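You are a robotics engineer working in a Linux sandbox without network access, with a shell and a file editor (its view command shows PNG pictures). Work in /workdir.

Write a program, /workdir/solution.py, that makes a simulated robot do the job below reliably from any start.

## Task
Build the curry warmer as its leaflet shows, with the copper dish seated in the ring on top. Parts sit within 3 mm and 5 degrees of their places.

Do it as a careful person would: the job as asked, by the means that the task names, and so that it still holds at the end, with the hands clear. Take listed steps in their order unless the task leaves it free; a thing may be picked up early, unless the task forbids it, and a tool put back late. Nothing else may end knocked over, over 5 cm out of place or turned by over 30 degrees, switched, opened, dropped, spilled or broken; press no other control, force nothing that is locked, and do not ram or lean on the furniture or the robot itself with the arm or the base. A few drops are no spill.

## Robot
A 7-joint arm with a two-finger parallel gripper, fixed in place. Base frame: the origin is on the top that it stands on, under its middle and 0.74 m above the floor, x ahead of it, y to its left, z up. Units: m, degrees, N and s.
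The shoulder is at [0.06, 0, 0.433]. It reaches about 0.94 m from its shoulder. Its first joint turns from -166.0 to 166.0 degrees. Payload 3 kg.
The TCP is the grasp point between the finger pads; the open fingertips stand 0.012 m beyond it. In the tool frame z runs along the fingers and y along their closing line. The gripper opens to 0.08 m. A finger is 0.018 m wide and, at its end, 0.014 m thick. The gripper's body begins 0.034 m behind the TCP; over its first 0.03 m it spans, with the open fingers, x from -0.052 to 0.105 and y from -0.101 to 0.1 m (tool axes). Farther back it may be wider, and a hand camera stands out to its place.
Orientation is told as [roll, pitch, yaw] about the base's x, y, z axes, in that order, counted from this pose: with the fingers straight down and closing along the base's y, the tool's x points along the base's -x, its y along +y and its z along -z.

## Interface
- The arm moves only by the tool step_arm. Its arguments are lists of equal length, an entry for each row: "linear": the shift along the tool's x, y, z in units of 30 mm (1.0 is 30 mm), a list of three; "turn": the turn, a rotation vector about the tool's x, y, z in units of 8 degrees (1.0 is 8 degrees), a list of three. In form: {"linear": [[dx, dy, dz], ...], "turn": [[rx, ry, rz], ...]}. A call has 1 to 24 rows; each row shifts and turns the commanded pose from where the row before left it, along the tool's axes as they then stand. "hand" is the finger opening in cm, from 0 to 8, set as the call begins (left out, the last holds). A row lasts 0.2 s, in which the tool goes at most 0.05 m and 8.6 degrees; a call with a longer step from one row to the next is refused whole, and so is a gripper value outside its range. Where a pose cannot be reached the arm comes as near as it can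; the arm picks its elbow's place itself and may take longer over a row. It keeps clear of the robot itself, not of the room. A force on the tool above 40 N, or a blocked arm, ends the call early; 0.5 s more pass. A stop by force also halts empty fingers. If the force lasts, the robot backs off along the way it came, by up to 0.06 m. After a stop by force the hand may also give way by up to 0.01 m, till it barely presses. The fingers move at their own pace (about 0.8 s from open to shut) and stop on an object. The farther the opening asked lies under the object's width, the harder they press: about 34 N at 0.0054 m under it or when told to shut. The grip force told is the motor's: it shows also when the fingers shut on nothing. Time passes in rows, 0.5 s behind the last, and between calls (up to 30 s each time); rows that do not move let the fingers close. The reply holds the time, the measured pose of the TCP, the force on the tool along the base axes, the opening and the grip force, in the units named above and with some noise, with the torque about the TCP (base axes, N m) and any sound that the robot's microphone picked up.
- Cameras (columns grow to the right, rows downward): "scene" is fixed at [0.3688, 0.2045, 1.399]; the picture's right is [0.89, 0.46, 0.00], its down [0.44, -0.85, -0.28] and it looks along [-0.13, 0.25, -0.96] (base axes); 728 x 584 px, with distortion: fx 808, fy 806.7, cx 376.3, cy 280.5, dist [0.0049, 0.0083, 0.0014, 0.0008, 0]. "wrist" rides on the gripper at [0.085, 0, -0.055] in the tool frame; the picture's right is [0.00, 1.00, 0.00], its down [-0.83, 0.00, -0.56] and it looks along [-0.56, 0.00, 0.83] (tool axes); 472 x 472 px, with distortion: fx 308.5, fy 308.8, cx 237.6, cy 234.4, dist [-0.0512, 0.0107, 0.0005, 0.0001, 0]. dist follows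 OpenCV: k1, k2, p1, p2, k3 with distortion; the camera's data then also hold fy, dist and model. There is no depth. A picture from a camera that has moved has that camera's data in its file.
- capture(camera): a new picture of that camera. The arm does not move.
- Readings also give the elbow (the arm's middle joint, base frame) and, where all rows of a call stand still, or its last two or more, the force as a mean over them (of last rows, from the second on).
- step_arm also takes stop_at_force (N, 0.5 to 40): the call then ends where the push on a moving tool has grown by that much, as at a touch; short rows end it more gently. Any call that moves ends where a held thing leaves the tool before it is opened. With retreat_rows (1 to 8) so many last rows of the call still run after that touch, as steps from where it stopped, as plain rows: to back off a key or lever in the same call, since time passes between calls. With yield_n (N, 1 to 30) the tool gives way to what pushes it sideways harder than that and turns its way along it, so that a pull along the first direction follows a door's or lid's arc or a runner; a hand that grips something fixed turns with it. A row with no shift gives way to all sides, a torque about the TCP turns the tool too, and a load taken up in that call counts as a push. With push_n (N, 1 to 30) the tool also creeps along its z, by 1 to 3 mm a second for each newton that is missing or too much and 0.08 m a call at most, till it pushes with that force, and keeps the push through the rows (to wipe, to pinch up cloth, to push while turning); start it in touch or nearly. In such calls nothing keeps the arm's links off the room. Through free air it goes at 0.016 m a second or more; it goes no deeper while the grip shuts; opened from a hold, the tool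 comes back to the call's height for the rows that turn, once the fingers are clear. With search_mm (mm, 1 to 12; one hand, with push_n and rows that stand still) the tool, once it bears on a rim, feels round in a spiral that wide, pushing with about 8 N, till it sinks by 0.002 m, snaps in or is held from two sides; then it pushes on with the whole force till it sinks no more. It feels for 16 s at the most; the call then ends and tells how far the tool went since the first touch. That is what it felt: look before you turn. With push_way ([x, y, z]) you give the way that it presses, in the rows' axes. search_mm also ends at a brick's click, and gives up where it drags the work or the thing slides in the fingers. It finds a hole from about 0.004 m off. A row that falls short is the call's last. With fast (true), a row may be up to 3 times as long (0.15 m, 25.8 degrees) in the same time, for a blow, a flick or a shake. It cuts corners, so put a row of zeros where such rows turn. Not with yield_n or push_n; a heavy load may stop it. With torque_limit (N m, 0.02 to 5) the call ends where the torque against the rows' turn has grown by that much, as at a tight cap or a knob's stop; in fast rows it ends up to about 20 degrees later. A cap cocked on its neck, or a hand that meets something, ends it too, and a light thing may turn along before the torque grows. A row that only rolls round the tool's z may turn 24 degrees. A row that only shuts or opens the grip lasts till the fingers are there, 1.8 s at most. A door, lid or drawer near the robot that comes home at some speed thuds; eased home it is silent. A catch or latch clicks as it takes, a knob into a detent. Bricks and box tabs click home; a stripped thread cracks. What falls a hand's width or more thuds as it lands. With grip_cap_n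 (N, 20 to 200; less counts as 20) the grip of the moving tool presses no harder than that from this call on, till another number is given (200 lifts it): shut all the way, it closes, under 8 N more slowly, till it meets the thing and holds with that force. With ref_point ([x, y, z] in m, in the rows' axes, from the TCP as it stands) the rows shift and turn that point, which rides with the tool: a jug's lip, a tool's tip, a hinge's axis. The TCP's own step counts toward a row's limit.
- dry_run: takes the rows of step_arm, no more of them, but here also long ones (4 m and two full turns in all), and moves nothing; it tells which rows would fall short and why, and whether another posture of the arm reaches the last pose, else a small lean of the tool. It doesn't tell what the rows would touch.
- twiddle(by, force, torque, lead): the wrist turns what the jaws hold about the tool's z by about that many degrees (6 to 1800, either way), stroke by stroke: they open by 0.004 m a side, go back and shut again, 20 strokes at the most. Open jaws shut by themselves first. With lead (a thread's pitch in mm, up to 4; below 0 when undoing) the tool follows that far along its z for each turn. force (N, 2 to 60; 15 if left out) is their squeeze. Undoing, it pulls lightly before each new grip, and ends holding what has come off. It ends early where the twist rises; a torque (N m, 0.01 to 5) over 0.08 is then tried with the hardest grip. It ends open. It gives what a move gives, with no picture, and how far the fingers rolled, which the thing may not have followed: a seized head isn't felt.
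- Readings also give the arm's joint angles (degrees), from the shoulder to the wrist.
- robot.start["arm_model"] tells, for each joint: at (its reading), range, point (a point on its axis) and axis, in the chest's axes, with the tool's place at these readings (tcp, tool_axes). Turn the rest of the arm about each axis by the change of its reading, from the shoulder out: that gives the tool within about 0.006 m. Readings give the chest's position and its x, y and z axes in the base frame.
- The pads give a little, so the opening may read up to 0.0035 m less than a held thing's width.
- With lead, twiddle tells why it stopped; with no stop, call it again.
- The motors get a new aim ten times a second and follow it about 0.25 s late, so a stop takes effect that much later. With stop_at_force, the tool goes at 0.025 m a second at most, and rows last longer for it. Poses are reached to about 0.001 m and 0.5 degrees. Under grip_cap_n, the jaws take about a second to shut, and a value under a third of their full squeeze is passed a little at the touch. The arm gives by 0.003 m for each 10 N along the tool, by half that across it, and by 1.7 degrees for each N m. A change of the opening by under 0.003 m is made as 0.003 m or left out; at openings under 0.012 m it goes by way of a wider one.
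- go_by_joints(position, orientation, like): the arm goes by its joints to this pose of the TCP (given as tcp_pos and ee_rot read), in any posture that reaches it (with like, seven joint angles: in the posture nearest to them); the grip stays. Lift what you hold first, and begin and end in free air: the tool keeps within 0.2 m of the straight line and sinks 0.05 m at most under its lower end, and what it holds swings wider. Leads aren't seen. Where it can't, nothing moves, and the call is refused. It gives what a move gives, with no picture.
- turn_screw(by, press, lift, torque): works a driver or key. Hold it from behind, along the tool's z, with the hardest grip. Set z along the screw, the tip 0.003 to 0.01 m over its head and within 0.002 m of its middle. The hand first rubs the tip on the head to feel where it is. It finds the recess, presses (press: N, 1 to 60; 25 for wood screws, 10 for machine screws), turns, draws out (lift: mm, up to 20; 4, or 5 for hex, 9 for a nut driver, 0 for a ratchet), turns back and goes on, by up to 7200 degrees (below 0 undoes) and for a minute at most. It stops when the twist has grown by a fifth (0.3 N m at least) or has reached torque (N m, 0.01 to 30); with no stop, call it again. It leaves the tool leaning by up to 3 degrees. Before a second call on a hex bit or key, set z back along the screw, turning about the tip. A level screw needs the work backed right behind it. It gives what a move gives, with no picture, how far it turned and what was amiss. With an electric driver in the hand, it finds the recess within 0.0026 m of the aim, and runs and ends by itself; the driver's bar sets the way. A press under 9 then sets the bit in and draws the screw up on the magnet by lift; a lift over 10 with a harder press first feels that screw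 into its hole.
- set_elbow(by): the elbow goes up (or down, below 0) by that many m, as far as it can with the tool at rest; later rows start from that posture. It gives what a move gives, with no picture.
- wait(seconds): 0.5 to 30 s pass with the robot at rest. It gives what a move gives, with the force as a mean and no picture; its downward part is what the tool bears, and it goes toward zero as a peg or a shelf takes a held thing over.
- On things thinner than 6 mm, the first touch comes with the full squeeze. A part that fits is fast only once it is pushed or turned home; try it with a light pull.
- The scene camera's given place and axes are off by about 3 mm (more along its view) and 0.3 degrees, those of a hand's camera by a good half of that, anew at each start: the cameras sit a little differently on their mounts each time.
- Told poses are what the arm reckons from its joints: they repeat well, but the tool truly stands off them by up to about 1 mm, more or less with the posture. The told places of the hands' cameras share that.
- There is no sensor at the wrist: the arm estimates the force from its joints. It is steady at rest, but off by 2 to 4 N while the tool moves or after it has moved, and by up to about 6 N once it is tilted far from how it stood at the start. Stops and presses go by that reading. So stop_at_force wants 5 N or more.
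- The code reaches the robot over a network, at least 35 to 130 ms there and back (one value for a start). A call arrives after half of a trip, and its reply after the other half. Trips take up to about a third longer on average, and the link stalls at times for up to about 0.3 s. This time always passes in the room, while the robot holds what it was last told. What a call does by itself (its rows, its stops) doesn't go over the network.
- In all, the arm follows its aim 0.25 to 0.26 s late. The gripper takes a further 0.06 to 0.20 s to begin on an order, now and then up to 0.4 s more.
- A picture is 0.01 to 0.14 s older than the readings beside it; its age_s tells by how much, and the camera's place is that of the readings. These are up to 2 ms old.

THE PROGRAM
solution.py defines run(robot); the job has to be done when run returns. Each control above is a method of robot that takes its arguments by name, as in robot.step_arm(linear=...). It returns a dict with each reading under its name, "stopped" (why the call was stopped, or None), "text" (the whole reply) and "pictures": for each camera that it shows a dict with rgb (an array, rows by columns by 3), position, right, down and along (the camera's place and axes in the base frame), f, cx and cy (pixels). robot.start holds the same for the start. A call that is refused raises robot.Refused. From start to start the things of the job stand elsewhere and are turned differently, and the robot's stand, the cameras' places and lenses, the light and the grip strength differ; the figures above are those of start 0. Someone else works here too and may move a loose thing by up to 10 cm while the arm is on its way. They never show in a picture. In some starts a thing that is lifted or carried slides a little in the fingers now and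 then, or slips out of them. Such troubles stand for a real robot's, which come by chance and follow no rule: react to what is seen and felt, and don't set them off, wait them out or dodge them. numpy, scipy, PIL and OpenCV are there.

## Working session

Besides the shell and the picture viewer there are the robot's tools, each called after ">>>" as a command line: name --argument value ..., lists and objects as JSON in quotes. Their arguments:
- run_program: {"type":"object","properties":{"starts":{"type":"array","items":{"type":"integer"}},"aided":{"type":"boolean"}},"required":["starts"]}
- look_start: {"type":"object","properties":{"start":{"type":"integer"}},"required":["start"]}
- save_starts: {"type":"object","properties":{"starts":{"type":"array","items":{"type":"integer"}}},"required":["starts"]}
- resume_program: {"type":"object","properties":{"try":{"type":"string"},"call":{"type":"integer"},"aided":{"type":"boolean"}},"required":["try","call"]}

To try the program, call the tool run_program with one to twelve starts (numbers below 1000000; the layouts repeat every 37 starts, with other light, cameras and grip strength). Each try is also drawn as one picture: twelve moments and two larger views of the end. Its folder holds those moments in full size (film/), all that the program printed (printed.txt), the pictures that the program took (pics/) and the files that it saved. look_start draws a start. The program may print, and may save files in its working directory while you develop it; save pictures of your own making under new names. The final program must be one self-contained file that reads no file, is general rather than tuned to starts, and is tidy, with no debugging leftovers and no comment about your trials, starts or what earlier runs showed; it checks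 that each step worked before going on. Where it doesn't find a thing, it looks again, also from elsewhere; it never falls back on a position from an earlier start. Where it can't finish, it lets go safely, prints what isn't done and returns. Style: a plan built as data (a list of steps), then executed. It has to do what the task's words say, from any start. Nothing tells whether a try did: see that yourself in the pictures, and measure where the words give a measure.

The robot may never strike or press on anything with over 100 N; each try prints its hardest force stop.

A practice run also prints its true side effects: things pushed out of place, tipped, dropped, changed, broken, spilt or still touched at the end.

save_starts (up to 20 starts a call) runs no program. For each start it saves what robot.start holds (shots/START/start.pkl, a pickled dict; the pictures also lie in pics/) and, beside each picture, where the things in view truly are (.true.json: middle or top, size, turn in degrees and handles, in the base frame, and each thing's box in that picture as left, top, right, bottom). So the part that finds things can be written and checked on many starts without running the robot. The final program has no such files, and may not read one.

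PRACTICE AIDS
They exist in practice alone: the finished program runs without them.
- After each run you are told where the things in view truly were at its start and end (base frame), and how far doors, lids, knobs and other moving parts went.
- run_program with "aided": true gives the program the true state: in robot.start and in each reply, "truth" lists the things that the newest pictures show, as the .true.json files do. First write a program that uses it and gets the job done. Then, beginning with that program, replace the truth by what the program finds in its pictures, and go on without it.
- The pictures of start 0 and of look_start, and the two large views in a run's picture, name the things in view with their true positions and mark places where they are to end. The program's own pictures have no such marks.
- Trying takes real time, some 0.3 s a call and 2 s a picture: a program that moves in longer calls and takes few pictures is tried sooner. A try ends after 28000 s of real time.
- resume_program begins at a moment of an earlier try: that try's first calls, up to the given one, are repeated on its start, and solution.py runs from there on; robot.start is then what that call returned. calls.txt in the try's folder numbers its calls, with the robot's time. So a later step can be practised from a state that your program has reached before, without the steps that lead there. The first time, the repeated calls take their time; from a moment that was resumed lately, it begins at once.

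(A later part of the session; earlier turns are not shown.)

```bash
cd /workdir && ls -la . src dev runs && cat src/10_geom.py src/20_space.py
```

```text
.:
total 64
drwxr-xr-x  8 agent agent  4096 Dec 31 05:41 .
drwxr-xr-x 22 root  root   4096 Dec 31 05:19 ..
drwxr-xr-x  2 agent agent  4096 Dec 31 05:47 dev
drwxr-xr-x  2 agent agent  4096 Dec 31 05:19 pics
drwxr-xr-x 18 agent agent  4096 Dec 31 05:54 runs
drwxr-xr-x 39 agent agent  4096 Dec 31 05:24 shots
-rw-r--r--  1 agent agent 31383 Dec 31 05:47 solution.py
drwxr-xr-x  2 agent agent  4096 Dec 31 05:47 src
drwxr-xr-x  3 agent agent  4096 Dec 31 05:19 start0

dev:
total 48
drwxr-xr-x 2 agent agent 4096 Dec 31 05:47 .
drwxr-xr-x 8 agent agent 4096 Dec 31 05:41 ..
-rw-r--r-- 1 agent agent 5000 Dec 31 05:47 aided.py
-rw-r--r-- 1 agent agent 2299 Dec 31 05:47 hooks.py
-rw-r--r-- 1 agent agent 4266 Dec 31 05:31 lib0.py
-rw-r--r-- 1 agent agent  358 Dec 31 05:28 sheet.py
-rw-r--r-- 1 agent agent 1927 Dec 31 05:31 t1.py
-rw-r--r-- 1 agent agent 1185 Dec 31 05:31 t2.py
-rw-r--r-- 1 agent agent  667 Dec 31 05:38 t3.py
-rw-r--r-- 1 agent agent 1136 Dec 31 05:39 t4.py

runs:
total 72
drwxr-xr-x 18 agent agent 4096 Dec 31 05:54 .
drwxr-xr-x  8 agent agent 4096 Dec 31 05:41 ..
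drwxr-xr-x  3 agent agent 4096 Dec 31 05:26 003_start21
drwxr-xr-x  4 agent agent 4096 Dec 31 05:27 004_start3
drwxr-xr-x  4 agent agent 4096 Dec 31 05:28 005_start3
drwxr-xr-x  4 agent agent 4096 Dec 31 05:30 006_start27
drwxr-xr-x  4 agent agent 4096 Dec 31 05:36 007_start3
drwxr-xr-x  4 agent agent 4096 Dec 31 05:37 008_start21
drwxr-xr-x  4 agent agent 4096 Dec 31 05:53 009_start1
drwxr-xr-x  4 agent agent 4096 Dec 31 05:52 009_start2
drwxr-xr-x  4 agent agent 4096 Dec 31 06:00 010_start10
drwxr-xr-x  4 agent agent 4096 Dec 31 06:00 010_start14
drwxr-xr-x  4 agent agent 4096 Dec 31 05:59 010_start19
drwxr-xr-x  4 agent agent 4096 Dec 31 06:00 010_start21
drwxr-xr-x  4 agent agent 4096 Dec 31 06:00 010_start36
drwxr-xr-x  4 agent agent 4096 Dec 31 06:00 010_start4
drwxr-xr-x  4 agent agent 4096 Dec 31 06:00 010_start5
drwxr-xr-x  4 agent agent 4096 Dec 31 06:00 010_start8

src:
total 40
drwxr-xr-x 2 agent agent 4096 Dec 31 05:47 .
drwxr-xr-x 8 agent agent 4096 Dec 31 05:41 ..
-rw-r--r-- 1 agent agent 4393 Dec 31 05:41 10_geom.py
-rw-r--r-- 1 agent agent 8188 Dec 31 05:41 20_space.py
-rw-r--r-- 1 agent agent 4197 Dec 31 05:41 30_arm.py
-rw-r--r-- 1 agent agent 7306 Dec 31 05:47 35_mover.py
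"""Builds the curry warmer: tealights, posts, top ring and copper dish, in the leaflet's order.

Poses are 4 x 4 matrices in the robot's base frame; lengths are in m and angles in degrees.
"""
from dataclasses import dataclass
from itertools import product

import cv2
import numpy as np
from numpy.linalg import inv, norm
from scipy import ndimage
from scipy.spatial.transform import Rotation


# ---------------------------------------------------------------- poses

def pose(at=(0, 0, 0), yaw=0, pitch=0, roll=0):
    matrix = np.eye(4)
    matrix[:3, :3] = Rotation.from_euler("xyz", [roll, pitch, yaw], degrees=True).as_matrix()
    matrix[:3, 3] = at
    return matrix


FINGERS_DOWN = np.diag([-1.0, 1.0, -1.0, 1.0])
UP = np.array([0.0, 0.0, 1.0])


def tool_pose(at, yaw, pitch=0, roll=0):
    return pose(at, yaw, pitch, roll) @ FINGERS_DOWN


def placed(frame, points):
    """Points given in a frame (or in each of several frames), in the base frame."""
    return np.asarray(points) @ np.swapaxes(frame[..., :3, :3], -1, -2) + frame[..., None, :3, 3]


def shifted(frame, by):
    frame = np.array(frame)
    frame[..., :3, 3] += by
    return frame


def raised(frame, by):
    return shifted(frame, np.multiply.outer(by, UP))


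def wrapped(angle, period=360):
    return (angle + period / 2) % period - period / 2


def yaw_of(frame):
    return np.degrees(np.arctan2(-frame[..., 0, 1], frame[..., 1, 1]))


def tilt_of(frame):
    return np.degrees(np.arccos(np.clip(frame[2, 2], -1, 1)))


def turn_between(a, b):
    """Rotation vector, in a's axes, that turns frame a into frame b."""
    return Rotation.from_matrix(a[:3, :3].T @ b[:3, :3]).as_rotvec(degrees=True)


def apart(a, b):
    return norm(a[:3, 3] - b[:3, 3])


def aside(a, b):
    return norm(a[:2, 3] - b[:2, 3])


def blend(a, b, share):
    frame = shifted(a, share * (b[:3, 3] - a[:3, 3]))
    frame[:3, :3] = a[:3, :3] @ Rotation.from_rotvec(share * turn_between(a, b), degrees=True).as_matrix()
    return frame


def circle(radius, z, count=48, first=0):
    angle = np.radians(first + np.arange(count) * 360 / count)
    return np.column_stack([radius * np.cos(angle), radius * np.sin(angle), np.full(count, z)])


# ---------------------------------------------------------------- the parts and the plan

BASE_R, BASE_H = 0.080, 0.018
HOLE_CIRCLE, HOLE_R = 0.064, 0.0042
RECESS_X, RECESS_R, RECESS_FLOOR = 0.027, 0.0205, 0.014
TEALIGHT_R, TEALIGHT_H = 0.019, 0.015
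POST_R, POST_HALF, PEG_R, PEG_END = 0.007, 0.0295, 0.0035, 0.0365
RING_R, RING_BORE, RING_H, REST_H = 0.076, 0.052, 0.008, 0.014
DISH_R, DISH_H, DISH_FOOT = 0.076, 0.052, 0.005
HOLDER_H, HOLDER_PITCH = 0.018, 0.044
LEAFLET_W, LEAFLET_L, LEAFLET_SLOPE = 0.42, 0.297, 62
RING_SEAT = BASE_H + 2 * POST_HALF
HOLES = circle(HOLE_CIRCLE, 0, 4, 45)


@dataclass(frozen=True)
class Kind:
    """How one sort of part is handled."""
    width: float      # between the fingers when it is held
    opening: float    # of the fingers on the way to it and from it
    squeeze: float    # N
    symmetry: float   # turn about its axis after which it fits its seat again
    entry: float      # how deep it goes into its seat


KINDS = {
    "tealight": Kind(width=0.0375, opening=0.052, squeeze=20, symmetry=15, entry=0.004),
    "post": Kind(width=0.0138, opening=0.028, squeeze=200, symmetry=15, entry=0.007),
    "ring": Kind(width=0.0245, opening=0.040, squeeze=200, symmetry=90, entry=0.007),
    "dish": Kind(width=0.0040, opening=0.026, squeeze=200, symmetry=180, entry=0.005),
}


@dataclass(frozen=True)
class Step:
    """One part to be set into its seat, which is given in the frame of the warmer's base."""
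    name: str
    kind: str
    seat: tuple


def make_plan():
    plan = [Step(f"tealight {i + 1}", "tealight", (x, 0, RECESS_FLOOR)) for i, x in enumerate((RECESS_X, -RECESS_X))]
    plan += [Step(f"post {i + 1}", "post", (x, y, BASE_H + POST_HALF)) for i, (x, y, _) in enumerate(HOLES)]
    plan.append(Step("top ring", "ring", (0, 0, RING_SEAT)))
    plan.append(Step("copper dish", "dish", (0, 0, RING_SEAT + RING_H - DISH_FOOT)))
    return plan


@dataclass(eq=False)
class Thing:
    """A post's frame lies in its middle, a leaflet's on its front edge, all others under the middle."""
    kind: str
    pose: np.ndarray


class Trouble(Exception):
    """Something did not go as planned; the step is to be begun anew."""


# ---------------------------------------------------------------- room for the hand

def box(low, high, frame=None):
    """Signed distance to a box, as a function of points."""
    middle, half = np.add(high, low) / 2, np.subtract(high, low) / 2

    def distance(points):
        if frame is not None:
            points = (points - frame[:3, 3]) @ frame[:3, :3]
        beyond = np.abs(points - middle) - half
        return norm(np.maximum(beyond, 0), axis=-1) + np.minimum(beyond.max(axis=-1), 0)
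    return distance


def tube(outer, bottom, top, inner=-1.0, at=(0, 0)):
    """Signed distance to an upright cylinder or tube, as a function of points."""
    def distance(points):
        radius = np.hypot(points[..., 0] - at[0], points[..., 1] - at[1])
        side = np.maximum(radius - outer, inner - radius)
        ends = np.maximum(points[..., 2] - top, bottom - points[..., 2])
        return np.hypot(np.maximum(side, 0), np.maximum(ends, 0)) + np.minimum(np.maximum(side, ends), 0)
    return distance


SHOULDER = np.array([0.06, 0.0])
SOLIDS = {
    "base": [tube(BASE_R, 0, BASE_H)],
    "tealight": [tube(TEALIGHT_R, 0, TEALIGHT_H)],
    "post": [tube(POST_R, -PEG_END, PEG_END)],
    "ring": [tube(RING_R, 0, RING_H, RING_BORE)],
    "dish": [tube(DISH_R, 0, DISH_H, 0.058), box((0.07, -0.026, 0.04), (0.106, 0.026, 0.065)),
             box((-0.106, -0.026, 0.04), (-0.07, 0.026, 0.065))],
    "holder": [box((-0.085, -0.02, 0), (0.085, 0.02, HOLDER_H))],
    "rest": [box((0.034, -0.075, 0), (0.043, 0.075, REST_H)), box((-0.043, -0.075, 0), (-0.034, 0.075, REST_H)),
             box((-0.04, -0.006, 0), (0.04, 0.006, REST_H))],
    "leaflet": [box((-0.215, 0, -0.12), (0.215, LEAFLET_L, 0.005), pose(roll=LEAFLET_SLOPE)),
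                box((-2, 0.19, 0), (2, 1, 2))],
    "robot": [box((-0.2, -0.14, 0.06), (0.16, 0.22, 0.105)), tube(0.1, 0, 0.5, at=SHOULDER),
              tube(0.05, 0.1, 2, at=(-0.155, 0.175))],
}
HELD_POINTS = {
    "tealight": np.vstack([circle(TEALIGHT_R, 0, 10), circle(TEALIGHT_R, TEALIGHT_H, 10)]),
    "post": np.vstack([circle(POST_R, z, 4) for z in np.linspace(-PEG_END, PEG_END, 5)]),
    "ring": np.vstack([circle(RING_R, 0, 32), circle(RING_BORE, 0, 24), circle(0.025, 0, 8)]),
    "dish": np.vstack([circle(0.025, 0, 8), circle(0.055, 0, 24), circle(DISH_R, 0.03, 32), circle(0.106, 0.055, 2)]),
}


def lattice(low, high, pitch):
    axes = [np.linspace(a, b, int(np.ceil(abs(b - a) / pitch)) + 1) for a, b in zip(low, high)]
    return np.array(list(product(*axes)))


HAND_BODY = np.vstack([
    lattice((-0.016, -0.102, -0.036), (0.016, 0.102, -0.036), 0.016),
    lattice((-0.024, -0.104, -0.105), (0.024, 0.104, -0.06), 0.048),
    lattice((-0.052, -0.016, -0.085), (-0.03, 0.016, -0.046), 0.022),
    lattice((0.076, -0.017, -0.07), (0.11, 0.017, -0.047), 0.024),
    lattice((0.045, 0, -0.082), (0.06, 0, -0.075), 0.02),
    circle(0.085, -0.125, 12),
])


def finger_points(opening):
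    one = np.vstack([lattice((-0.009, 0, -0.009), (0.009, 0.014, 0.012), 0.011),
                     lattice((-0.01, 0.01, -0.024), (0.01, 0.026, -0.024), 0.02)]) + (0, opening / 2, 0)
    return np.vstack([one, one * (1, -1, 1)])


def distance_to(things, points):
    """For each point, the distance to the nearest of the things."""
    nearest = np.ones(points.shape[:-1])
    for thing in things:
        local = (points - thing.pose[:3, 3]) @ thing.pose[:3, :3]
        for solid in SOLIDS[thing.kind]:
            nearest = np.minimum(nearest, solid(local))
    return nearest


def hand_room(things, tools, opening, support=None):
    """Room round the hand at each tool pose. The fingers need less of it, and may come close to `support`."""
    body, fingers = placed(tools, HAND_BODY), placed(tools, finger_points(opening))
    body_room = np.minimum(distance_to(things, body), body[..., 2]).min(axis=-1) - 0.003
    finger_room = distance_to([thing for thing in things if thing is not support], fingers).min(axis=-1)
    return np.where(fingers[..., 2].min(axis=-1) > 0, np.minimum(body_room, 2.5 * finger_room), -0.01)


def bearing(frame):
    return np.degrees(np.arctan2(frame[..., 1, 3] - SHOULDER[1], frame[..., 0, 3] - SHOULDER[0]))


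class Kinematics:
    """The arm's chain, for many postures at once."""

    def __init__(self, start):
        model, chest = start["arm_model"], np.array(start["chest position"])
        self.zero = np.array(model["at"])
        self.low, self.high = np.array(model["range"]).T + [[3], [-3]]
        self.points = np.array(model["point"]) + chest
        self.axes = np.array(model["axis"]) / norm(model["axis"], axis=1, keepdims=True)
        self.tool = pose(np.array(model["tcp"]) + chest)
        self.tool[:3, :3] = Rotation.from_matrix(np.array(model["tool_axes"]).T).as_matrix()

    def forward(self, joints):
        """Tool poses, and a point on each joint's axis with that axis."""
        frame = np.tile(np.eye(4), (len(joints), 1, 1))
        points, axes = [], []
        for point, axis, angle in zip(self.points, self.axes, (joints - self.zero).T):
            points.append(frame[:, :3, :3] @ point + frame[:, :3, 3])
            axes.append(frame[:, :3, :3] @ axis)
            frame[:, :3, :3] = frame[:, :3, :3] @ Rotation.from_rotvec(np.outer(angle, axis), degrees=True).as_matrix()
            frame[:, :3, 3] = points[-1] - frame[:, :3, :3] @ point
        return frame @ self.tool, np.stack(points, 1), np.stack(axes, 1)

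    def solve(self, tools, joints):
        """Postures near the given ones that reach the tool poses, and whether they do."""
        free = np.ones(joints.shape)
        for _ in range(30):
            now, points, axes = self.forward(joints)
            turn = Rotation.from_matrix(tools[:, :3, :3] @ np.swapaxes(now[:, :3, :3], 1, 2)).as_rotvec()
            error = np.hstack([tools[:, :3, 3] - now[:, :3, 3], 0.3 * turn])
            if np.abs(error).max() < 1e-5:
                break
            slopes = np.concatenate([np.cross(axes, now[:, None, :3, 3] - points), 0.3 * axes], axis=2)
            eased = slopes * free[..., None]
            normal = np.swapaxes(slopes, 1, 2) @ eased + 1e-4 * np.eye(6)
            change = np.degrees(eased @ np.linalg.solve(normal, error[..., None]))[..., 0]
            change /= np.maximum(1, np.abs(change).max(axis=1, keepdims=True) / 20)
            joints = np.clip(joints + change, self.low, self.high)
            free = np.where((joints <= self.low) | (joints >= self.high), 0.02, 1.0)
        return joints, norm(error, axis=1) < 3e-4

    def strain(self, joints):
        """How awkward postures are: joints near their ends, the elbow or the wrist turned far out."""
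        slack = np.minimum(joints - self.low, self.high - joints) / (20, 15, 20, 10, 20, 15, 25)
        stretched = np.clip((65 - joints[:, 3]) / 30, 0, None)
        return (np.sum(np.clip(1 - slack, 0, 1) ** 2, axis=1) + stretched ** 2
                + (joints[:, 2] / 90) ** 2 + (joints[:, 4] / 110) ** 2)

    def postures(self, tools):
        """The easiest posture for each tool pose, with its strain (infinite where there is none)."""
        toward = bearing(tools)
        roll = wrapped(toward - yaw_of(tools) + 45) - 45
        seeds = np.concatenate([np.column_stack(np.broadcast_arrays(toward + swing, 25, -swing, 125, swing, 35, roll))
                                for swing in (0, 35, -35)])
        joints, reached = self.solve(np.tile(tools, (3, 1, 1)), seeds)
        strain = np.where(reached, self.strain(joints), np.inf).reshape(3, -1)
        best = strain.argmin(axis=0), np.arange(len(tools))
        return joints.reshape(3, -1, 7)[best], strain[best]

    def link_room(self, things, joints):
        """Room round the forearm and the wrist in each posture."""
        tools, points, axes = self.forward(joints)
        wrist, elbow = points[:, 5], points[:, 3]
        arm = np.stack([wrist, wrist + 0.06 * axes[:, 5], wrist - 0.06 * axes[:, 5], (2 * wrist + elbow) / 3, elbow], 1)
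        middles = np.concatenate([arm, placed(tools, [(0, 0, -0.16), (0, 0, -0.25)])], axis=1)
        return np.minimum(distance_to(things, middles), middles[..., 2]).min(axis=1) - 0.062
```

```bash
cd /workdir && cat src/30_arm.py src/35_mover.py dev/aided.py dev/hooks.py dev/sheet.py
```

```text
# ---------------------------------------------------------------- the arm

MAX_ROWS = 24


class Arm:
    """Moves to poses in the base frame, each time from the pose that was last measured."""

    def __init__(self, robot):
        self.robot = robot
        self.held_width = None
        self.read(robot.start)

    def read(self, reply):
        roll, pitch, yaw = reply["ee_rot"]
        self.pose = tool_pose(reply["tcp_pos"], yaw, pitch, roll)
        self.joints = np.array(reply["joint angles"], float)
        self.opening = reply["opening"]
        self.force = np.array(reply.get("mean force", reply["contact_force"]), float)
        self.at_rest = False
        return reply

    def call(self, control, **arguments):
        try:
            reply = self.read(getattr(self.robot, control)(**arguments))
        except self.robot.Refused as refusal:
            raise Trouble(f"the arm refused a move ({refusal})") from None
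        if self.held_width is not None and self.opening < 0.4 * self.held_width:
            self.held_width = None
            raise Trouble("the part has left the fingers")
        return reply

    def settle(self):
        if not self.at_rest:
            self.call("wait", seconds=0.5)
            self.at_rest = True

    def rows(self, waypoints, pace, turn_pace=8.0):
        """Rows of step_arm through the waypoints, at `pace` m a row."""
        linear, turn, here = [], [], self.pose
        for goal in waypoints:
            count = max(1, int(np.ceil(max(apart(here, goal) / pace, norm(turn_between(here, goal)) / turn_pace))))
            for i in range(count):
                axes = blend(here, goal, i / count)[:3, :3]
                linear.append(((goal[:3, 3] - here[:3, 3]) @ axes / count / 0.03).tolist())
                turn.append((turn_between(here, goal) / count / 8).tolist())
            here = goal
        return linear, turn

    def reaches(self, waypoints):
        for coarse in (1, 1.5, 2, 3, 10):
            linear, turn = self.rows(waypoints, 0.04 * coarse, 8 * coarse)
            if len(linear) <= MAX_ROWS:
                return "fall short" not in self.robot.dry_run(linear=linear, turn=turn)["text"]
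        return False

    def follow(self, waypoints, pace=0.035, **options):
        """Goes through the waypoints. Returns whether a touch that was asked for ended the move."""
        self.settle()
        linear, turn = self.rows(waypoints, pace)
        for i in range(0, len(linear), MAX_ROWS):
            reply = self.call("step_arm", linear=linear[i:i + MAX_ROWS], turn=turn[i:i + MAX_ROWS], **options)
            if "as much as was asked" in (reply["stopped"] or ""):
                return True
            if reply["stopped"]:
                self.settle()
                raise Trouble(reply["stopped"])
            if "out of reach" in reply["text"]:
                raise Trouble("a pose was out of reach")
        return False

    def move(self, goal, pace=0.035):
        self.follow([goal], pace)

    def feel(self, goal, force=7, pace=0.004):
        """Creeps toward the goal. Returns whether it met something."""
        touched = self.follow([goal], pace, stop_at_force=force)
        self.settle()
        return touched

    def swing(self, goal, joints):
        """Goes to the goal by the joints, ending in the given posture."""
        angles = Rotation.from_matrix((goal @ FINGERS_DOWN)[:3, :3]).as_euler("xyz", degrees=True)
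        self.call("go_by_joints", position=goal[:3, 3].tolist(), orientation=angles.tolist(), like=joints.tolist())
        self.settle()
        if apart(self.pose, goal) > 0.01:
            raise Trouble("the arm was stopped on its way")

    def fingers(self, opening, **options):
        self.held_width = None
        self.call("step_arm", linear=[[0, 0, 0]], turn=[[0, 0, 0]], hand=100 * opening, **options)
        self.settle()

    def grip(self, kind):
        self.fingers(0, grip_cap_n=kind.squeeze)
        if not 0.5 * kind.width < self.opening or abs(self.opening - kind.width) > 0.004:
            raise Trouble(f"the fingers shut to {1000 * self.opening:.0f} mm, which is not the part's width")
        self.held_width = self.opening


# ---------------------------------------------------------------- choosing poses and ways

OVER_ALL = 0.105     # higher than any loose thing
CARRY_HEIGHT = 0.05  # of a carried part's underside, where nothing tall stands


def crowding(room):
    return np.where(room > 0.001, 3 * np.clip(1 - room / 0.022, 0, 1) ** 2, np.inf)


def overhead(tools, least=0.05):
    """The tool poses lifted till the whole hand is over all loose things."""
    lowest = np.minimum(placed(tools, HAND_BODY)[..., 2].min(axis=-1), tools[..., 2, 3] - 0.015)
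    return raised(tools, np.maximum(OVER_ALL - lowest, least))


class Mover:
    """Picks tool poses and ways that suit the arm and keep it clear of the things."""

    def __init__(self, arm, things):
        self.arm, self.things = arm, things
        self.kinematics = Kinematics(arm.robot.start)

    def others(self, part):
        return [thing for thing in self.things if thing is not part]

    def rate(self, tools, opening, part=None, support=None, tops=None):
        """Cost of each tool pose with the straight way from its top pose, and the postures at the top."""
        things = self.others(part)
        tops = overhead(tools) if tops is None else tops
        top_joints, top_strain = self.kinematics.postures(tops)
        joints, reached = self.kinematics.solve(tools, top_joints)
        way = np.stack([tools + share * (tops - tools) for share in (0, 0.25, 0.6, 1)])
        room = np.min([hand_room(things, way, opening, support).min(axis=0),
                       self.kinematics.link_room(things, joints), self.kinematics.link_room(things, top_joints)], axis=0)
        strain = np.where(reached, np.maximum(top_strain, self.kinematics.strain(joints)), np.inf)
        return strain + crowding(room), top_joints

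    def effort(self, joints):
        return np.abs(joints - self.arm.joints).max(axis=1) / 180

    def swing_is_clear(self, start, end):
        joints = np.linspace(start, end, 20)
        tools = self.kinematics.forward(joints)[0]
        room = np.minimum(hand_room(self.things, tools, self.arm.opening), self.kinematics.link_room(self.things, joints))
        lowest = placed(tools, np.vstack([HAND_BODY, finger_points(0.08)]))[..., 2].min(axis=1)
        stray = norm(tools[:, :3, 3] - np.linspace(tools[0, :3, 3], tools[-1, :3, 3], 20), axis=1)
        return (room.min() > min(0.02, room[0] - 0.002, room[-1] - 0.002) and stray.max() < 0.17
                and lowest.min() > min(OVER_ALL, lowest[0], lowest[-1]) - 0.012
                and tools[:, 2, 3].min() > tools[[0, -1], 2, 3].min() - 0.04)

    def travel(self, goal, joints):
        """Takes the empty hand to the goal, over the top where the direct way is not clear."""
        here = self.arm.pose
        toward = (bearing(here) + bearing(goal)) / 2
        crest = pose((*SHOULDER, 0), toward) @ tool_pose((0.42, 0, 0.32), -(self.arm.joints[6] + joints[6]) / 2)
        stops = np.array([raised(here, 0.08), crest, raised(goal, 0.08), goal])
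        seeds = np.array([self.arm.joints, self.kinematics.postures(crest[None])[0][0], joints, joints])
        postures, reached = self.kinematics.solve(stops, seeds)
        for route in ([3], [0, 3], [2, 3], [0, 2, 3], [1, 3], [0, 1, 3], [1, 2, 3], [0, 1, 2, 3]):
            chain = [self.arm.joints, *postures[route]]
            if reached[route].all() and all(map(self.swing_is_clear, chain, chain[1:])):
                for stop in route:
                    self.arm.swing(stops[stop], postures[stop])
                return
        raise Trouble("there is no clear way for the hand")

    def view(self, point, distance, unlike=(), pitches=(0, 17, 34)):
        """Aims the wrist camera at the point, from another side than the given pictures do."""
        tools = np.array([tool_pose(point, yaw, pitch) for yaw in range(0, 360, 20) for pitch in pitches])
        sights = tools[:, :3, :3] @ CAMERA_ALONG
        tools = overhead(shifted(tools, -distance * sights - tools[:, :3, :3] @ CAMERA_AT), 0)
        cost, joints = self.rate(tools, 0.08, tops=tools)
        cost += 0.5 * self.effort(joints)
        tall = [thing for thing in self.things if thing.kind in ("robot", "leaflet", "dish", "post")
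                and norm(thing.pose[:2, 3] - point[:2]) > 0.02]
        rays = point - np.linspace(0.02, distance, 16)[:, None, None] * sights
        cost += 1.5 * (distance_to(tall, rays).min(axis=0) < 0.012)
        for picture in unlike:
            cost += 3 * np.clip((sights @ picture.axes[2] - 0.8) / 0.2, 0, 1)
        for i in ranked(cost, 6):
            try:
                return self.travel(tools[i], joints[i])
            except Trouble:
                continue
        raise Trouble("there is no place to look from")

    def arc(self, start, goal, spin):
        """Tool poses from start to goal that sweep round the robot while the hand turns by `spin`."""
        reach = [norm(frame[:2, 3] - SHOULDER) for frame in (start, goal)]
        unspun = pose(yaw=-spin) @ goal
        count = int(max(aside(start, goal) / 0.04, abs(spin) / 15, norm(turn_between(start, unspun)) / 15)) + 3
        tools = []
        for share in np.linspace(0, 1, min(count, 16)):
            tool = pose(yaw=share * spin) @ blend(start, unspun, share)
            toward = np.interp(share, (0, 1), (bearing(start), bearing(goal)))
            tool[:2, 3] = SHOULDER + circle(np.interp(share, (0, 1), reach), 0, 1, toward)[0, :2]
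            tools.append(tool)
        return np.array(tools)

    def carrying_way(self, part, grip, goal, joints):
        """A way to over the goal that keeps the part low, but clear of all things; None if there is none."""
        start, things = self.arm.pose, self.others(part)
        expected = bearing(goal) - bearing(start) - joints[6] + self.arm.joints[6]
        tools = self.arc(start, goal, expected + wrapped(yaw_of(goal) - yaw_of(start) - expected))
        load = placed(inv(grip), HELD_POINTS[part.kind])
        tools = raised(tools, CARRY_HEIGHT - placed(tools, load)[..., 2].min(axis=1))
        for _ in range(20):
            room = np.minimum(hand_room(things, tools, self.arm.opening),
                              distance_to(things, placed(tools, load)).min(axis=1))
            low = (room < 0.018) | (placed(tools, HAND_BODY)[..., 2].min(axis=1) < CARRY_HEIGHT)
            if not low.any():
                tools[:, 2, 3] = ndimage.maximum_filter1d(tools[:, 2, 3], 3)
                return list(tools)
            tools = raised(tools, 0.01 * low)
        return None

    def carry(self, part, grip, goals, support, gap):
        """Brings the held part to `gap` over the best of the goals (tool poses) and returns that one."""
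        cost, joints = self.rate(goals, KINDS[part.kind].opening, part, support)
        cost += 0.4 * self.effort(joints)
        for i in ranked(cost, 10):
            way = self.carrying_way(part, grip, goals[i], joints[i])
            if way and self.arm.reaches([*way, goals[i]]):
                self.arm.follow(way, 0.025)
                return goals[i]
        raise Trouble("there is no way to carry the part")


def ranked(cost, most):
    return [i for i in np.argsort(cost)[:most] if np.isfinite(cost[i])]


CAMERA_AT, CAMERA_ALONG = np.array([0.085, 0, -0.055]), np.array([-0.563, 0, 0.826])


NAMES={'warmer base':'base','brass post':'post','red tealight':'tealight','top ring':'ring','copper curry dish':'dish','post holder':'holder','ring rest':'rest','curry warmer leaflet':'leaflet'}
def true_things(tr):
    return [Thing(NAMES[t['name']],pose([*t['centre'][:2],t['centre'][2] if t['name']=='brass post' else t['foot_top_z'][0]],t['yaw'],t['tilt'])@pose((0,-.0965 if 'leaf' in t['name'] else 0,0))) for t in tr if t['name'] in NAMES]
def grips(kind):
    if kind=='tealight': return [(tool_pose((0,0,.0175 if p==0 else .0205),y,p),p/60) for y in range(0,360,15) for p in (0,20,40)]
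    if kind=='post': return [(tool_pose((0,0,.0165),y,p),abs(p)/60) for y in range(0,360,15) for p in (0,15,30,45)]
    if kind=='ring': return [(pose(yaw=a)@tool_pose((0,.064,.004),y,p),p/40) for a in (0,180) for y in (0,180) for p in (0,15,30)]
    return [(pose(yaw=a+b)@tool_pose((0,.0718,.042),0,0,-14)@pose(yaw=y),abs(b)/200) for a in (0,180) for b in range(-50,51,25) for y in (0,180)]
def run(robot):
    arm=Arm(robot); things=[Thing('robot',pose())]; mv=Mover(arm,things)
    def see(cam):
        arm.settle(); new=true_things(robot.capture(camera=cam)['truth'])
        for k in set(t.kind for t in new):
            old=[t for t in things if t.kind==k]; nw=[t for t in new if t.kind==k]; cap={'post':4,'tealight':2}.get(k,1); n_old=len(old)
            while nw:
                if old:
                    o,n=min(product(old,nw),key=lambda x:apart(x[0].pose,x[1].pose))
                    if apart(o.pose,n.pose)<.02 or n_old>=cap:
                        if apart(o.pose,n.pose)>.004 or abs(tilt_of(o.pose)-tilt_of(n.pose))>3: dbg('MOVED',k,o.pose[:3,3],n.pose[:3,3],float(tilt_of(n.pose)))
                        o.pose=n.pose; old.remove(o); nw.remove(n); continue
                things.append(nw.pop()); n_old+=1
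    def of(k): return [t for t in things if t.kind==k]
    see('scene'); base=of('base')[0]
    mid=np.mean([bearing(t.pose) for t in things if t.kind in KINDS])
    for d in (-25,0,25):
        g=pose((*SHOULDER,0),mid+d)@tool_pose((.45,0,.36),0,22); mv.travel(g,mv.kinematics.postures(g[None])[0][0]); see('wrist'); see('scene')
    class P: pass
    seen=[]
    for i in range(3):
        mv.view(base.pose[:3,3],.2,seen); see('wrist'); p=P(); p.axes=[0,0,arm.pose[:3,:3]@CAMERA_ALONG]; seen.append(p)
    done=[]
    for step in make_plan():
      K=KINDS[step.kind]
      for attempt in range(2):
        dbg('STEP',step.name)
        try:
            c=[t for t in of(step.kind) if t not in done and tilt_of(t.pose)<10]
            if not c: print(step.name,'none'); break
            part=max(c,key=lambda t:norm(t.pose[:2,3]-SHOULDER))
            G,pref=map(np.array,zip(*grips(step.kind)))
            cost,J=mv.rate(part.pose@G,K.opening,part)
            seats=lambda:np.array([base.pose@pose(step.seat,y) for y in range(0,360,K.symmetry)])
            best=ranked(cost+pref,12); tot=[cost[i]+pref[i]+mv.rate(seats()@G[i],K.opening,part,base)[0].min() for i in best]
            dbg('costs',cost[best],np.array(tot))
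            for j in ranked(tot,5):
                i=best[j]
                try: mv.travel(overhead(part.pose@G[i]),J[i])
                except Trouble as e: dbg('no travel',e); continue
                if arm.reaches([part.pose@G[i]]): break
            else: raise Trouble('no grasp')
            goal=part.pose@G[i]; was=part.pose
            arm.fingers(.08); see('wrist'); arm.fingers(K.opening)
            if apart(was,part.pose)>.01: raise Trouble('moved')
            arm.move(raised(goal,.04)); see('wrist')
            if apart(was,part.pose)>.01: raise Trouble('moved late')
            if arm.feel(goal,10): raise Trouble('touch')
            arm.grip(K); see('wrist'); grip=inv(part.pose)@arm.pose
            arm.move(raised(arm.pose,.025),.005); part.pose=arm.pose@inv(grip); see('wrist')
            goal=mv.carry(part,grip,seats()@grip,base,0); part.pose=arm.pose@inv(grip); seat=inv(base.pose)@goal@inv(grip); see('wrist')
            arm.move(raised(base.pose@seat@grip,K.entry+.014),.02); arm.settle(); part.pose=arm.pose@inv(grip); see('wrist'); see('scene')
            goal=shifted(arm.pose,(base.pose@seat)[:3,3]-part.pose[:3,3]); dbg('in hand',(inv(arm.pose@inv(grip))@part.pose)[:3,3],float(tilt_of(part.pose)))
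            arm.move(raised(goal,K.entry+.005),.01); arm.feel(raised(goal,-.008),6,.002); dbg('depth',arm.pose[2,3]-goal[2,3]); part.pose=base.pose@seat; see('wrist')
            arm.fingers(K.opening); arm.move(overhead(arm.pose),.02); arm.fingers(.08); see('wrist'); see('scene'); done.append(part); break
        except Trouble as e:
            print(step.name,e); dbg('TROUBLE',e); arm.settle(); see('wrist'); see('scene')
            arm.fingers(K.opening); arm.move(overhead(arm.pose,.02)); see('wrist'); see('scene')
    seen=[]
    for i in range(2):
        mv.view(base.pose[:3,3]+[0,0,.08],.25,seen,(-20,0)); see('wrist'); p=P(); p.axes=[0,0,arm.pose[:3,:3]@CAMERA_ALONG]; seen.append(p)


# ======== development hooks (not part of the final program)
import pickle as _pk, time as _time, traceback as _tb
_LOG=open('log.txt','w')
def dbg(*a):
    print(*[np.round(x,4) if isinstance(x,(np.ndarray,float)) else x for x in a],file=_LOG,flush=True)
class _Spy:
    STD={'stopped','text','time_s','tcp_pos','ee_rot','contact_force','ft_torque','opening','grasp_force','joint angles','elbow',"joints allow a turn about the tool's z of",'chest position','chest axes','truth','pictures','mean force','stops so far'}
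    def __init__(s,r):
        s.r=r; s.start=r.start; s.Refused=r.Refused; s.last=r.start; s.n=0; s.shots=[]; s.truth=r.start.get('truth')
        for c,p in r.start['pictures'].items(): s.keep(c,p,r.start)
    def keep(s,c,p,o):
        tag='/'.join(f.name for f in _tb.extract_stack() if f.filename.endswith('solution.py') and f.name not in ('run','_run','f','keep','shoot','build','do'))
        q=dict(p); q['rgb']=cv2.imencode('.png',p['rgb'])[1]
        s.shots.append(dict(cam=c,pic=q,truth=o.get('truth'),tag=tag,call=s.n,state={k:s.last[k] for k in ('tcp_pos','ee_rot','opening','joint angles')}))
        dbg('  #%d PIC %d'%(s.n,len(s.shots)-1),c,tag)
    def __getattr__(s,name):
        def f(**k):
            s.n+=1
            try: o=getattr(s.r,name)(**k)
            except s.Refused as e: dbg('  #%d'%s.n,name,'REFUSED',e); raise
            if name=='capture': s.truth=o.get('truth'); s.keep(k['camera'],o['pictures'][k['camera']],o)
            elif name=='dry_run': dbg('  #%d dry'%s.n,o['text'][:150])
            else:
                s.last=o
                dbg('  #%d'%s.n,name,len(k.get('linear',[])) or '',{a:b for a,b in k.items() if a in ('hand','stop_at_force','push_n','search_mm')} or '',o['tcp_pos'],o['ee_rot'],'F',o['contact_force'],o['opening'],o['grasp_force'],[round(j) for j in o['joint angles']],o['time_s'],(o['stopped'] or '')[:90],{a:str(b)[:110] for a,b in o.items() if a not in s.STD and not a.startswith('stopped')} or '')
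            return o
        return f
_run=run
def run(robot):
    spy=_Spy(robot); t=_time.time()
    try: _run(spy)
    finally:
        dbg('real time',_time.time()-t,'cpu',_time.process_time())
        for c in ('wrist','scene'): spy.capture(camera=c)
        _pk.dump(spy.shots,open('shots.pkl','wb'))
import sys,pickle,numpy as np,cv2
def sheet(ims,cols,out='/tmp/a.png',size=None):
    ims=[cv2.resize(i,size,interpolation=cv2.INTER_AREA if size[0]<i.shape[1] else cv2.INTER_CUBIC) if size else i for i in ims]
    while len(ims)%cols: ims.append(ims[0]*0)
    cv2.imwrite(out,np.vstack([np.hstack(ims[i:i+cols]) for i in range(0,len(ims),cols)])[...,::-1])
```

```bash
cd /workdir && for d in runs/009* runs/010*; do echo == $d; grep -E "MOVED|in hand|depth|TROUBLE|STEP" $d/log.txt | cut -c1-130 | tr '\n' ';' | sed 's/STEP/\n/g' | sed 's/  */ /g'; echo; done
```

```text
== runs/009_start1

 tealight 1;TROUBLE the part has left the fingers;MOVED tealight [0.07 0.562 0.025] [0.07 0.562 0. ] 0.0;
 tealight 1;in hand [-0.0007 0.0005 0.0004] 0.0;depth -0.0002;
 tealight 2;in hand [ 0.0004 -0.0004 -0.0008] 0.0;depth -0.0017;
 post 1;in hand [-0.0008 0.0004 -0.0002] 0.0;depth -0.0007;
 post 2;in hand [-0.0001 0.0001 0.0001] 1.0;depth -0.0003;
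 post 3;in hand [-0.0001 0.0008 0.0002] 0.0;depth -0.0001;
 post 4;in hand [-0.0004 0.0005 0.0005] 0.0;depth -0.0002;
 top ring;in hand [-0.0003 -0.0003 -0.0007] 0.0;depth -0.0016;
 copper dish;TROUBLE the part has left the fingers;MOVED dish [0.235 0.721 0.022] [0.263 0.68 0. ] 0.0;
 copper dish;in hand [ 0.0002 0.0005 -0.0013] 0.0;depth -0.0038;
== runs/009_start2

 tealight 1;in hand [0.0001 0.0003 0.0002] 0.0;depth -0.0007;
 tealight 2;TROUBLE no grasp;
 tealight 2;TROUBLE no grasp;
 post 1;in hand [0.0002 0.0008 0.0004] 0.0;depth 0.0049;MOVED post [ 0.1355 -0.3989 0.0475] [ 0.136 -0.399 0.052] 0.0;MOVED post [ 0.136 -0.399 0.052] [ 0.136 -0.399 0.047] 0.0;
 post 2;in hand [-0.0004 0.0002 -0.0002] 0.0;depth 0.0046;MOVED post [ 0.1229 -0.4885 0.0475] [ 0.123 -0.489 0.052] 0.0;MOVED post [ 0.123 -0.489 0.052] [ 0.123 -0.488 0.047] 0.0;
 post 3;in hand [0.0006 0.0002 0.0002] 0.0;depth -0.0004;
 post 4;in hand [ 0.0008 -0.0003 -0.0006] 0.0;depth -0.0011;
 top ring;in hand [ 0.0002 -0.0003 0.0005] 0.0;depth -0.0005;
 copper dish;in hand [ 0.0001 0.0007 -0.0014] 0.0;depth -0.0037;
== runs/010_start10

 tealight 1;in hand [-0.0006 -0.0005 -0. ] 0.0;TROUBLE stopped in row 7: the force on the tool passed its limit at 40 N (the readings are from after the stop); the commanded pos;MOVED tealight [0.654 0.142 0.032] [0.653 0.142 0.013] 0.0;
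 tealight 1;in hand [0.0008 0.0004 0.0002] 0.0;depth -0.0006;
 tealight 2;in hand [ 0.0009 -0.0007 -0.0003] 0.0;depth -0.0012;
 post 1;in hand [ 0.0008 -0.0003 -0.0005] 0.0;depth -0.0009;
 post 2;in hand [-0.0003 -0.0002 0.0002] 0.0;depth 0.0;
 post 3;in hand [-0.0005 0.0004 -0.0002] 0.0;depth 0.0048;MOVED post [0.7349 0.1187 0.0475] [0.735 0.119 0.052] 0.0;MOVED post [0.735 0.119 0.052] [0.734 0.119 0.047] 0.0;
 post 4;in hand [-0.0011 -0. 0.0006] 1.0;depth -0.0001;
 top ring;in hand [-0.0009 -0.0002 0.0002] 0.0;depth -0.001;
 copper dish;in hand [-0.0001 -0.0012 -0.0013] 1.0;depth -0.0039;
== runs/010_start14

 tealight 1;in hand [ 0.0005 -0.0002 -0.0005] 0.0;depth 0.0022;
 tealight 2;in hand [ 0.0001 0.0002 -0.0002] 0.0;depth -0.0014;
 post 1;in hand [ 0.0002 -0.0006 0.0004] 0.0;depth -0.0007;
 post 2;in hand [ 0.0002 -0.0002 0.0004] 0.0;depth -0.0003;
 post 3;in hand [-0.0001 0.0003 0.0004] 0.0;depth -0.0005;
 post 4;in hand [-0.0008 -0.0002 0.0006] 0.0;depth -0.0004;
 top ring;in hand [ 0.0006 -0.0006 0.0002] 0.0;depth -0.001;
 copper dish;in hand [ 0.0007 -0.0002 -0.0026] 1.0;depth -0.0042;
== runs/010_start19

 tealight 1;in hand [ 0.0001 -0.0002 0. ] 0.0;depth -0.001;
 tealight 2;in hand [-0.0004 0.0007 -0.0027] 0.0;depth -0.0009;
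 post 1;TROUBLE the part has left the fingers;MOVED post [0.275 0.244 0.072] [0.291 0.154 0.007] 90.0;MOVED post [0.291 0.154 0.007] [0.259 0.125 0.007] 90.0;
 post 1;in hand [0.0001 0.0009 0.0003] 0.0;depth -0.0004;
 post 2;in hand [ 0.0002 -0.0002 0.0001] 0.0;depth 0.0049;MOVED post [0.4436 0.2824 0.0475] [0.443 0.283 0.052] 0.0;MOVED post [0.443 0.283 0.052] [0.443 0.282 0.047] 0.0;
 post 3;TROUBLE no grasp;
 post 3;TROUBLE no grasp;
 post 4;TROUBLE no grasp;
 post 4;TROUBLE no grasp;
 top ring;in hand [ 0.0003 -0.0004 -0.0008] 0.0;depth -0.0019;MOVED ring [0.484 0.232 0.076] [0.483 0.233 0.018] 31.0;MOVED post [0.443 0.282 0.047] [0.443 0.281 0.047] 3.0;
 copper dish;in hand [ 0. -0.0002 -0.0023] 1.0;depth 0.0092;MOVED dish [0.483 0.232 0.08 ] [0.483 0.233 0.089] 1.0;MOVED ring [0.483 0.233 0.018] [0.484 0.242 0.018] 31.0;MOVED post [0.443 0.281 0.047] [0.443 0.285 0.048] 6.0;MOVED post [0.533 0.27 0.047] [0.533 0.275 0.048] 6.0;MOVED dish [0.483 0.233 0.089] [0.498 0.236 0.027] 1.0;MOVED ring [0.484 0.242 0.018] [0.496 0.237 0.026] 2.0;MOVED post [0.533 0.275 0.048] [0.559 0.309 0.013] 103.0;MOVED post [0.443 0.285 0.048] [0.303 0.428 0.007] 90.0;
== runs/010_start21

 tealight 1;in hand [ 0.0004 0.0005 -0.0004] 0.0;depth -0.0009;
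 tealight 2;in hand [-0.0009 -0.0002 0.0003] 0.0;depth -0.0007;
 post 1;in hand [ 0.0006 -0.0009 0.0003] 0.0;depth -0.0002;
 post 2;in hand [ 0.0002 0.0007 -0.0001] 0.0;depth -0.0008;
 post 3;in hand [-0.0003 -0.0001 0.0003] 0.0;depth -0.0004;
 post 4;in hand [ 0.0001 -0.0002 -0.0005] 0.0;depth -0.0007;
 top ring;in hand [-0.0001 -0.0004 -0.0004] 0.0;depth -0.0005;
 copper dish;in hand [ 0.0007 0.0005 -0.0023] 1.0;depth -0.0045;
== runs/010_start36

 tealight 1;in hand [-0.0005 0.0002 -0.0003] 0.0;depth -0.0012;
 tealight 2;in hand [-0.0001 0.0004 -0.0019] 0.0;depth -0.0015;
 post 1;in hand [-0.0001 -0.0003 0.0001] 0.0;depth -0.0008;
 post 2;in hand [-0.0002 -0. -0.0003] 0.0;depth -0.0008;
 post 3;in hand [-0.0002 0.0003 -0.0001] 0.0;depth -0.0006;
 post 4;in hand [ 0.0005 0.0009 -0.0005] 0.0;depth -0.001;
 top ring;MOVED ring [0.2619 0.2078 0.1111] [0.262 0.208 0.1 ] 3.0;MOVED ring [0.2615 0.2074 0.0977] [0.262 0.207 0.087] 3.0;in hand [-0.0005 0.0005 -0.0107] 3.0;depth 0.0006;MOVED ring [0.262 0.207 0.077] [0.262 0.207 0.084] 1.0;MOVED ring [0.262 0.207 0.084] [0.261 0.207 0.076] 0.0;
 copper dish;in hand [ 0.0007 -0.0007 -0.0011] 1.0;depth -0.0033;
== runs/010_start4

 tealight 1;in hand [ 0.0008 0.0003 -0. ] 0.0;depth 0.002;MOVED tealight [0.2282 0.5195 0.014 ] [0.23 0.52 0.015] 4.0;MOVED tealight [0.23 0.52 0.015] [0.228 0.52 0.013] 0.0;
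 tealight 2;in hand [-0. -0.0002 -0.0001] 0.0;depth -0.0009;
 post 1;in hand [ 0.0004 -0.0003 -0.0003] 0.0;depth -0.0006;
 post 2;in hand [-0.0001 0.0001 -0.0003] 0.0;depth -0.0008;
 post 3;in hand [ 0. -0.0002 -0.0002] 0.0;depth -0.0007;
 post 4;in hand [ 0.0001 -0.0006 0.0001] 0.0;depth -0.0005;
 top ring;TROUBLE the part has left the fingers;MOVED ring [-0.1169 0.4624 0.0391] [-0.117 0.462 0.014] 0.0;
 top ring;in hand [-0.0001 0.0004 -0.0003] 0.0;depth -0.0009;
 copper dish;in hand [-0.0009 0.0002 -0.0017] 1.0;depth -0.0041;
== runs/010_start5

 tealight 1;in hand [ 0.0003 -0.0006 -0.0003] 0.0;depth -0.0014;
 tealight 2;in hand [0.0003 0.0002 0.0003] 0.0;TROUBLE stopped in row 7: the force on the tool passed its limit at 54 N (the readings are from after the stop); the commanded pos;MOVED tealight [0.425 0.437 0.033] [0.425 0.436 0.013] 1.0;
 tealight 2;in hand [-0.0001 -0.0004 -0.0003] 0.0;depth -0.0014;
 post 1;in hand [ 0.0001 -0. -0.0002] 0.0;depth -0.0006;
 post 2;in hand [-0. 0.0004 0. ] 0.0;depth -0.0004;
 post 3;in hand [-0.0004 0.0008 -0. ] 0.0;depth -0.0003;
 post 4;in hand [-0.0007 -0.0001 -0.0001] 0.0;depth -0.0004;
 top ring;in hand [-0.0002 -0.0005 0.0001] 0.0;depth -0.0007;
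 copper dish;TROUBLE the part has left the fingers;MOVED dish [0.307 0.743 0.023] [0.305 0.741 0. ] 0.0;
 copper dish;in hand [ 0.0004 0.0005 -0.0012] 0.0;depth -0.0034;
== runs/010_start8

 tealight 1;in hand [ 0. 0.0009 -0.0005] 0.0;depth -0.0014;
 tealight 2;in hand [ 0.0004 0.0002 -0.0001] 0.0;depth -0.0009;
 post 1;in hand [0.0002 0.0013 0.0006] 0.0;depth 0.0;
 post 2;in hand [-0.0001 -0. -0.0001] 1.0;depth 0.0047;MOVED post [0.067 0.5599 0.0475] [0.067 0.561 0.052] 1.0;MOVED post [0.067 0.561 0.052] [0.067 0.56 0.047] 0.0;
 post 3;in hand [-0.0002 0. 0.0002] 0.0;depth -0.0002;
 post 4;in hand [-0.0003 0.001 0.0005] 0.0;depth 0.0;
 top ring;in hand [-0.0004 0.0011 -0.0002] 0.0;depth -0.0011;
 copper dish;in hand [ 0.0003 -0.0012 -0.0009] 0.0;depth -0.0035;
```

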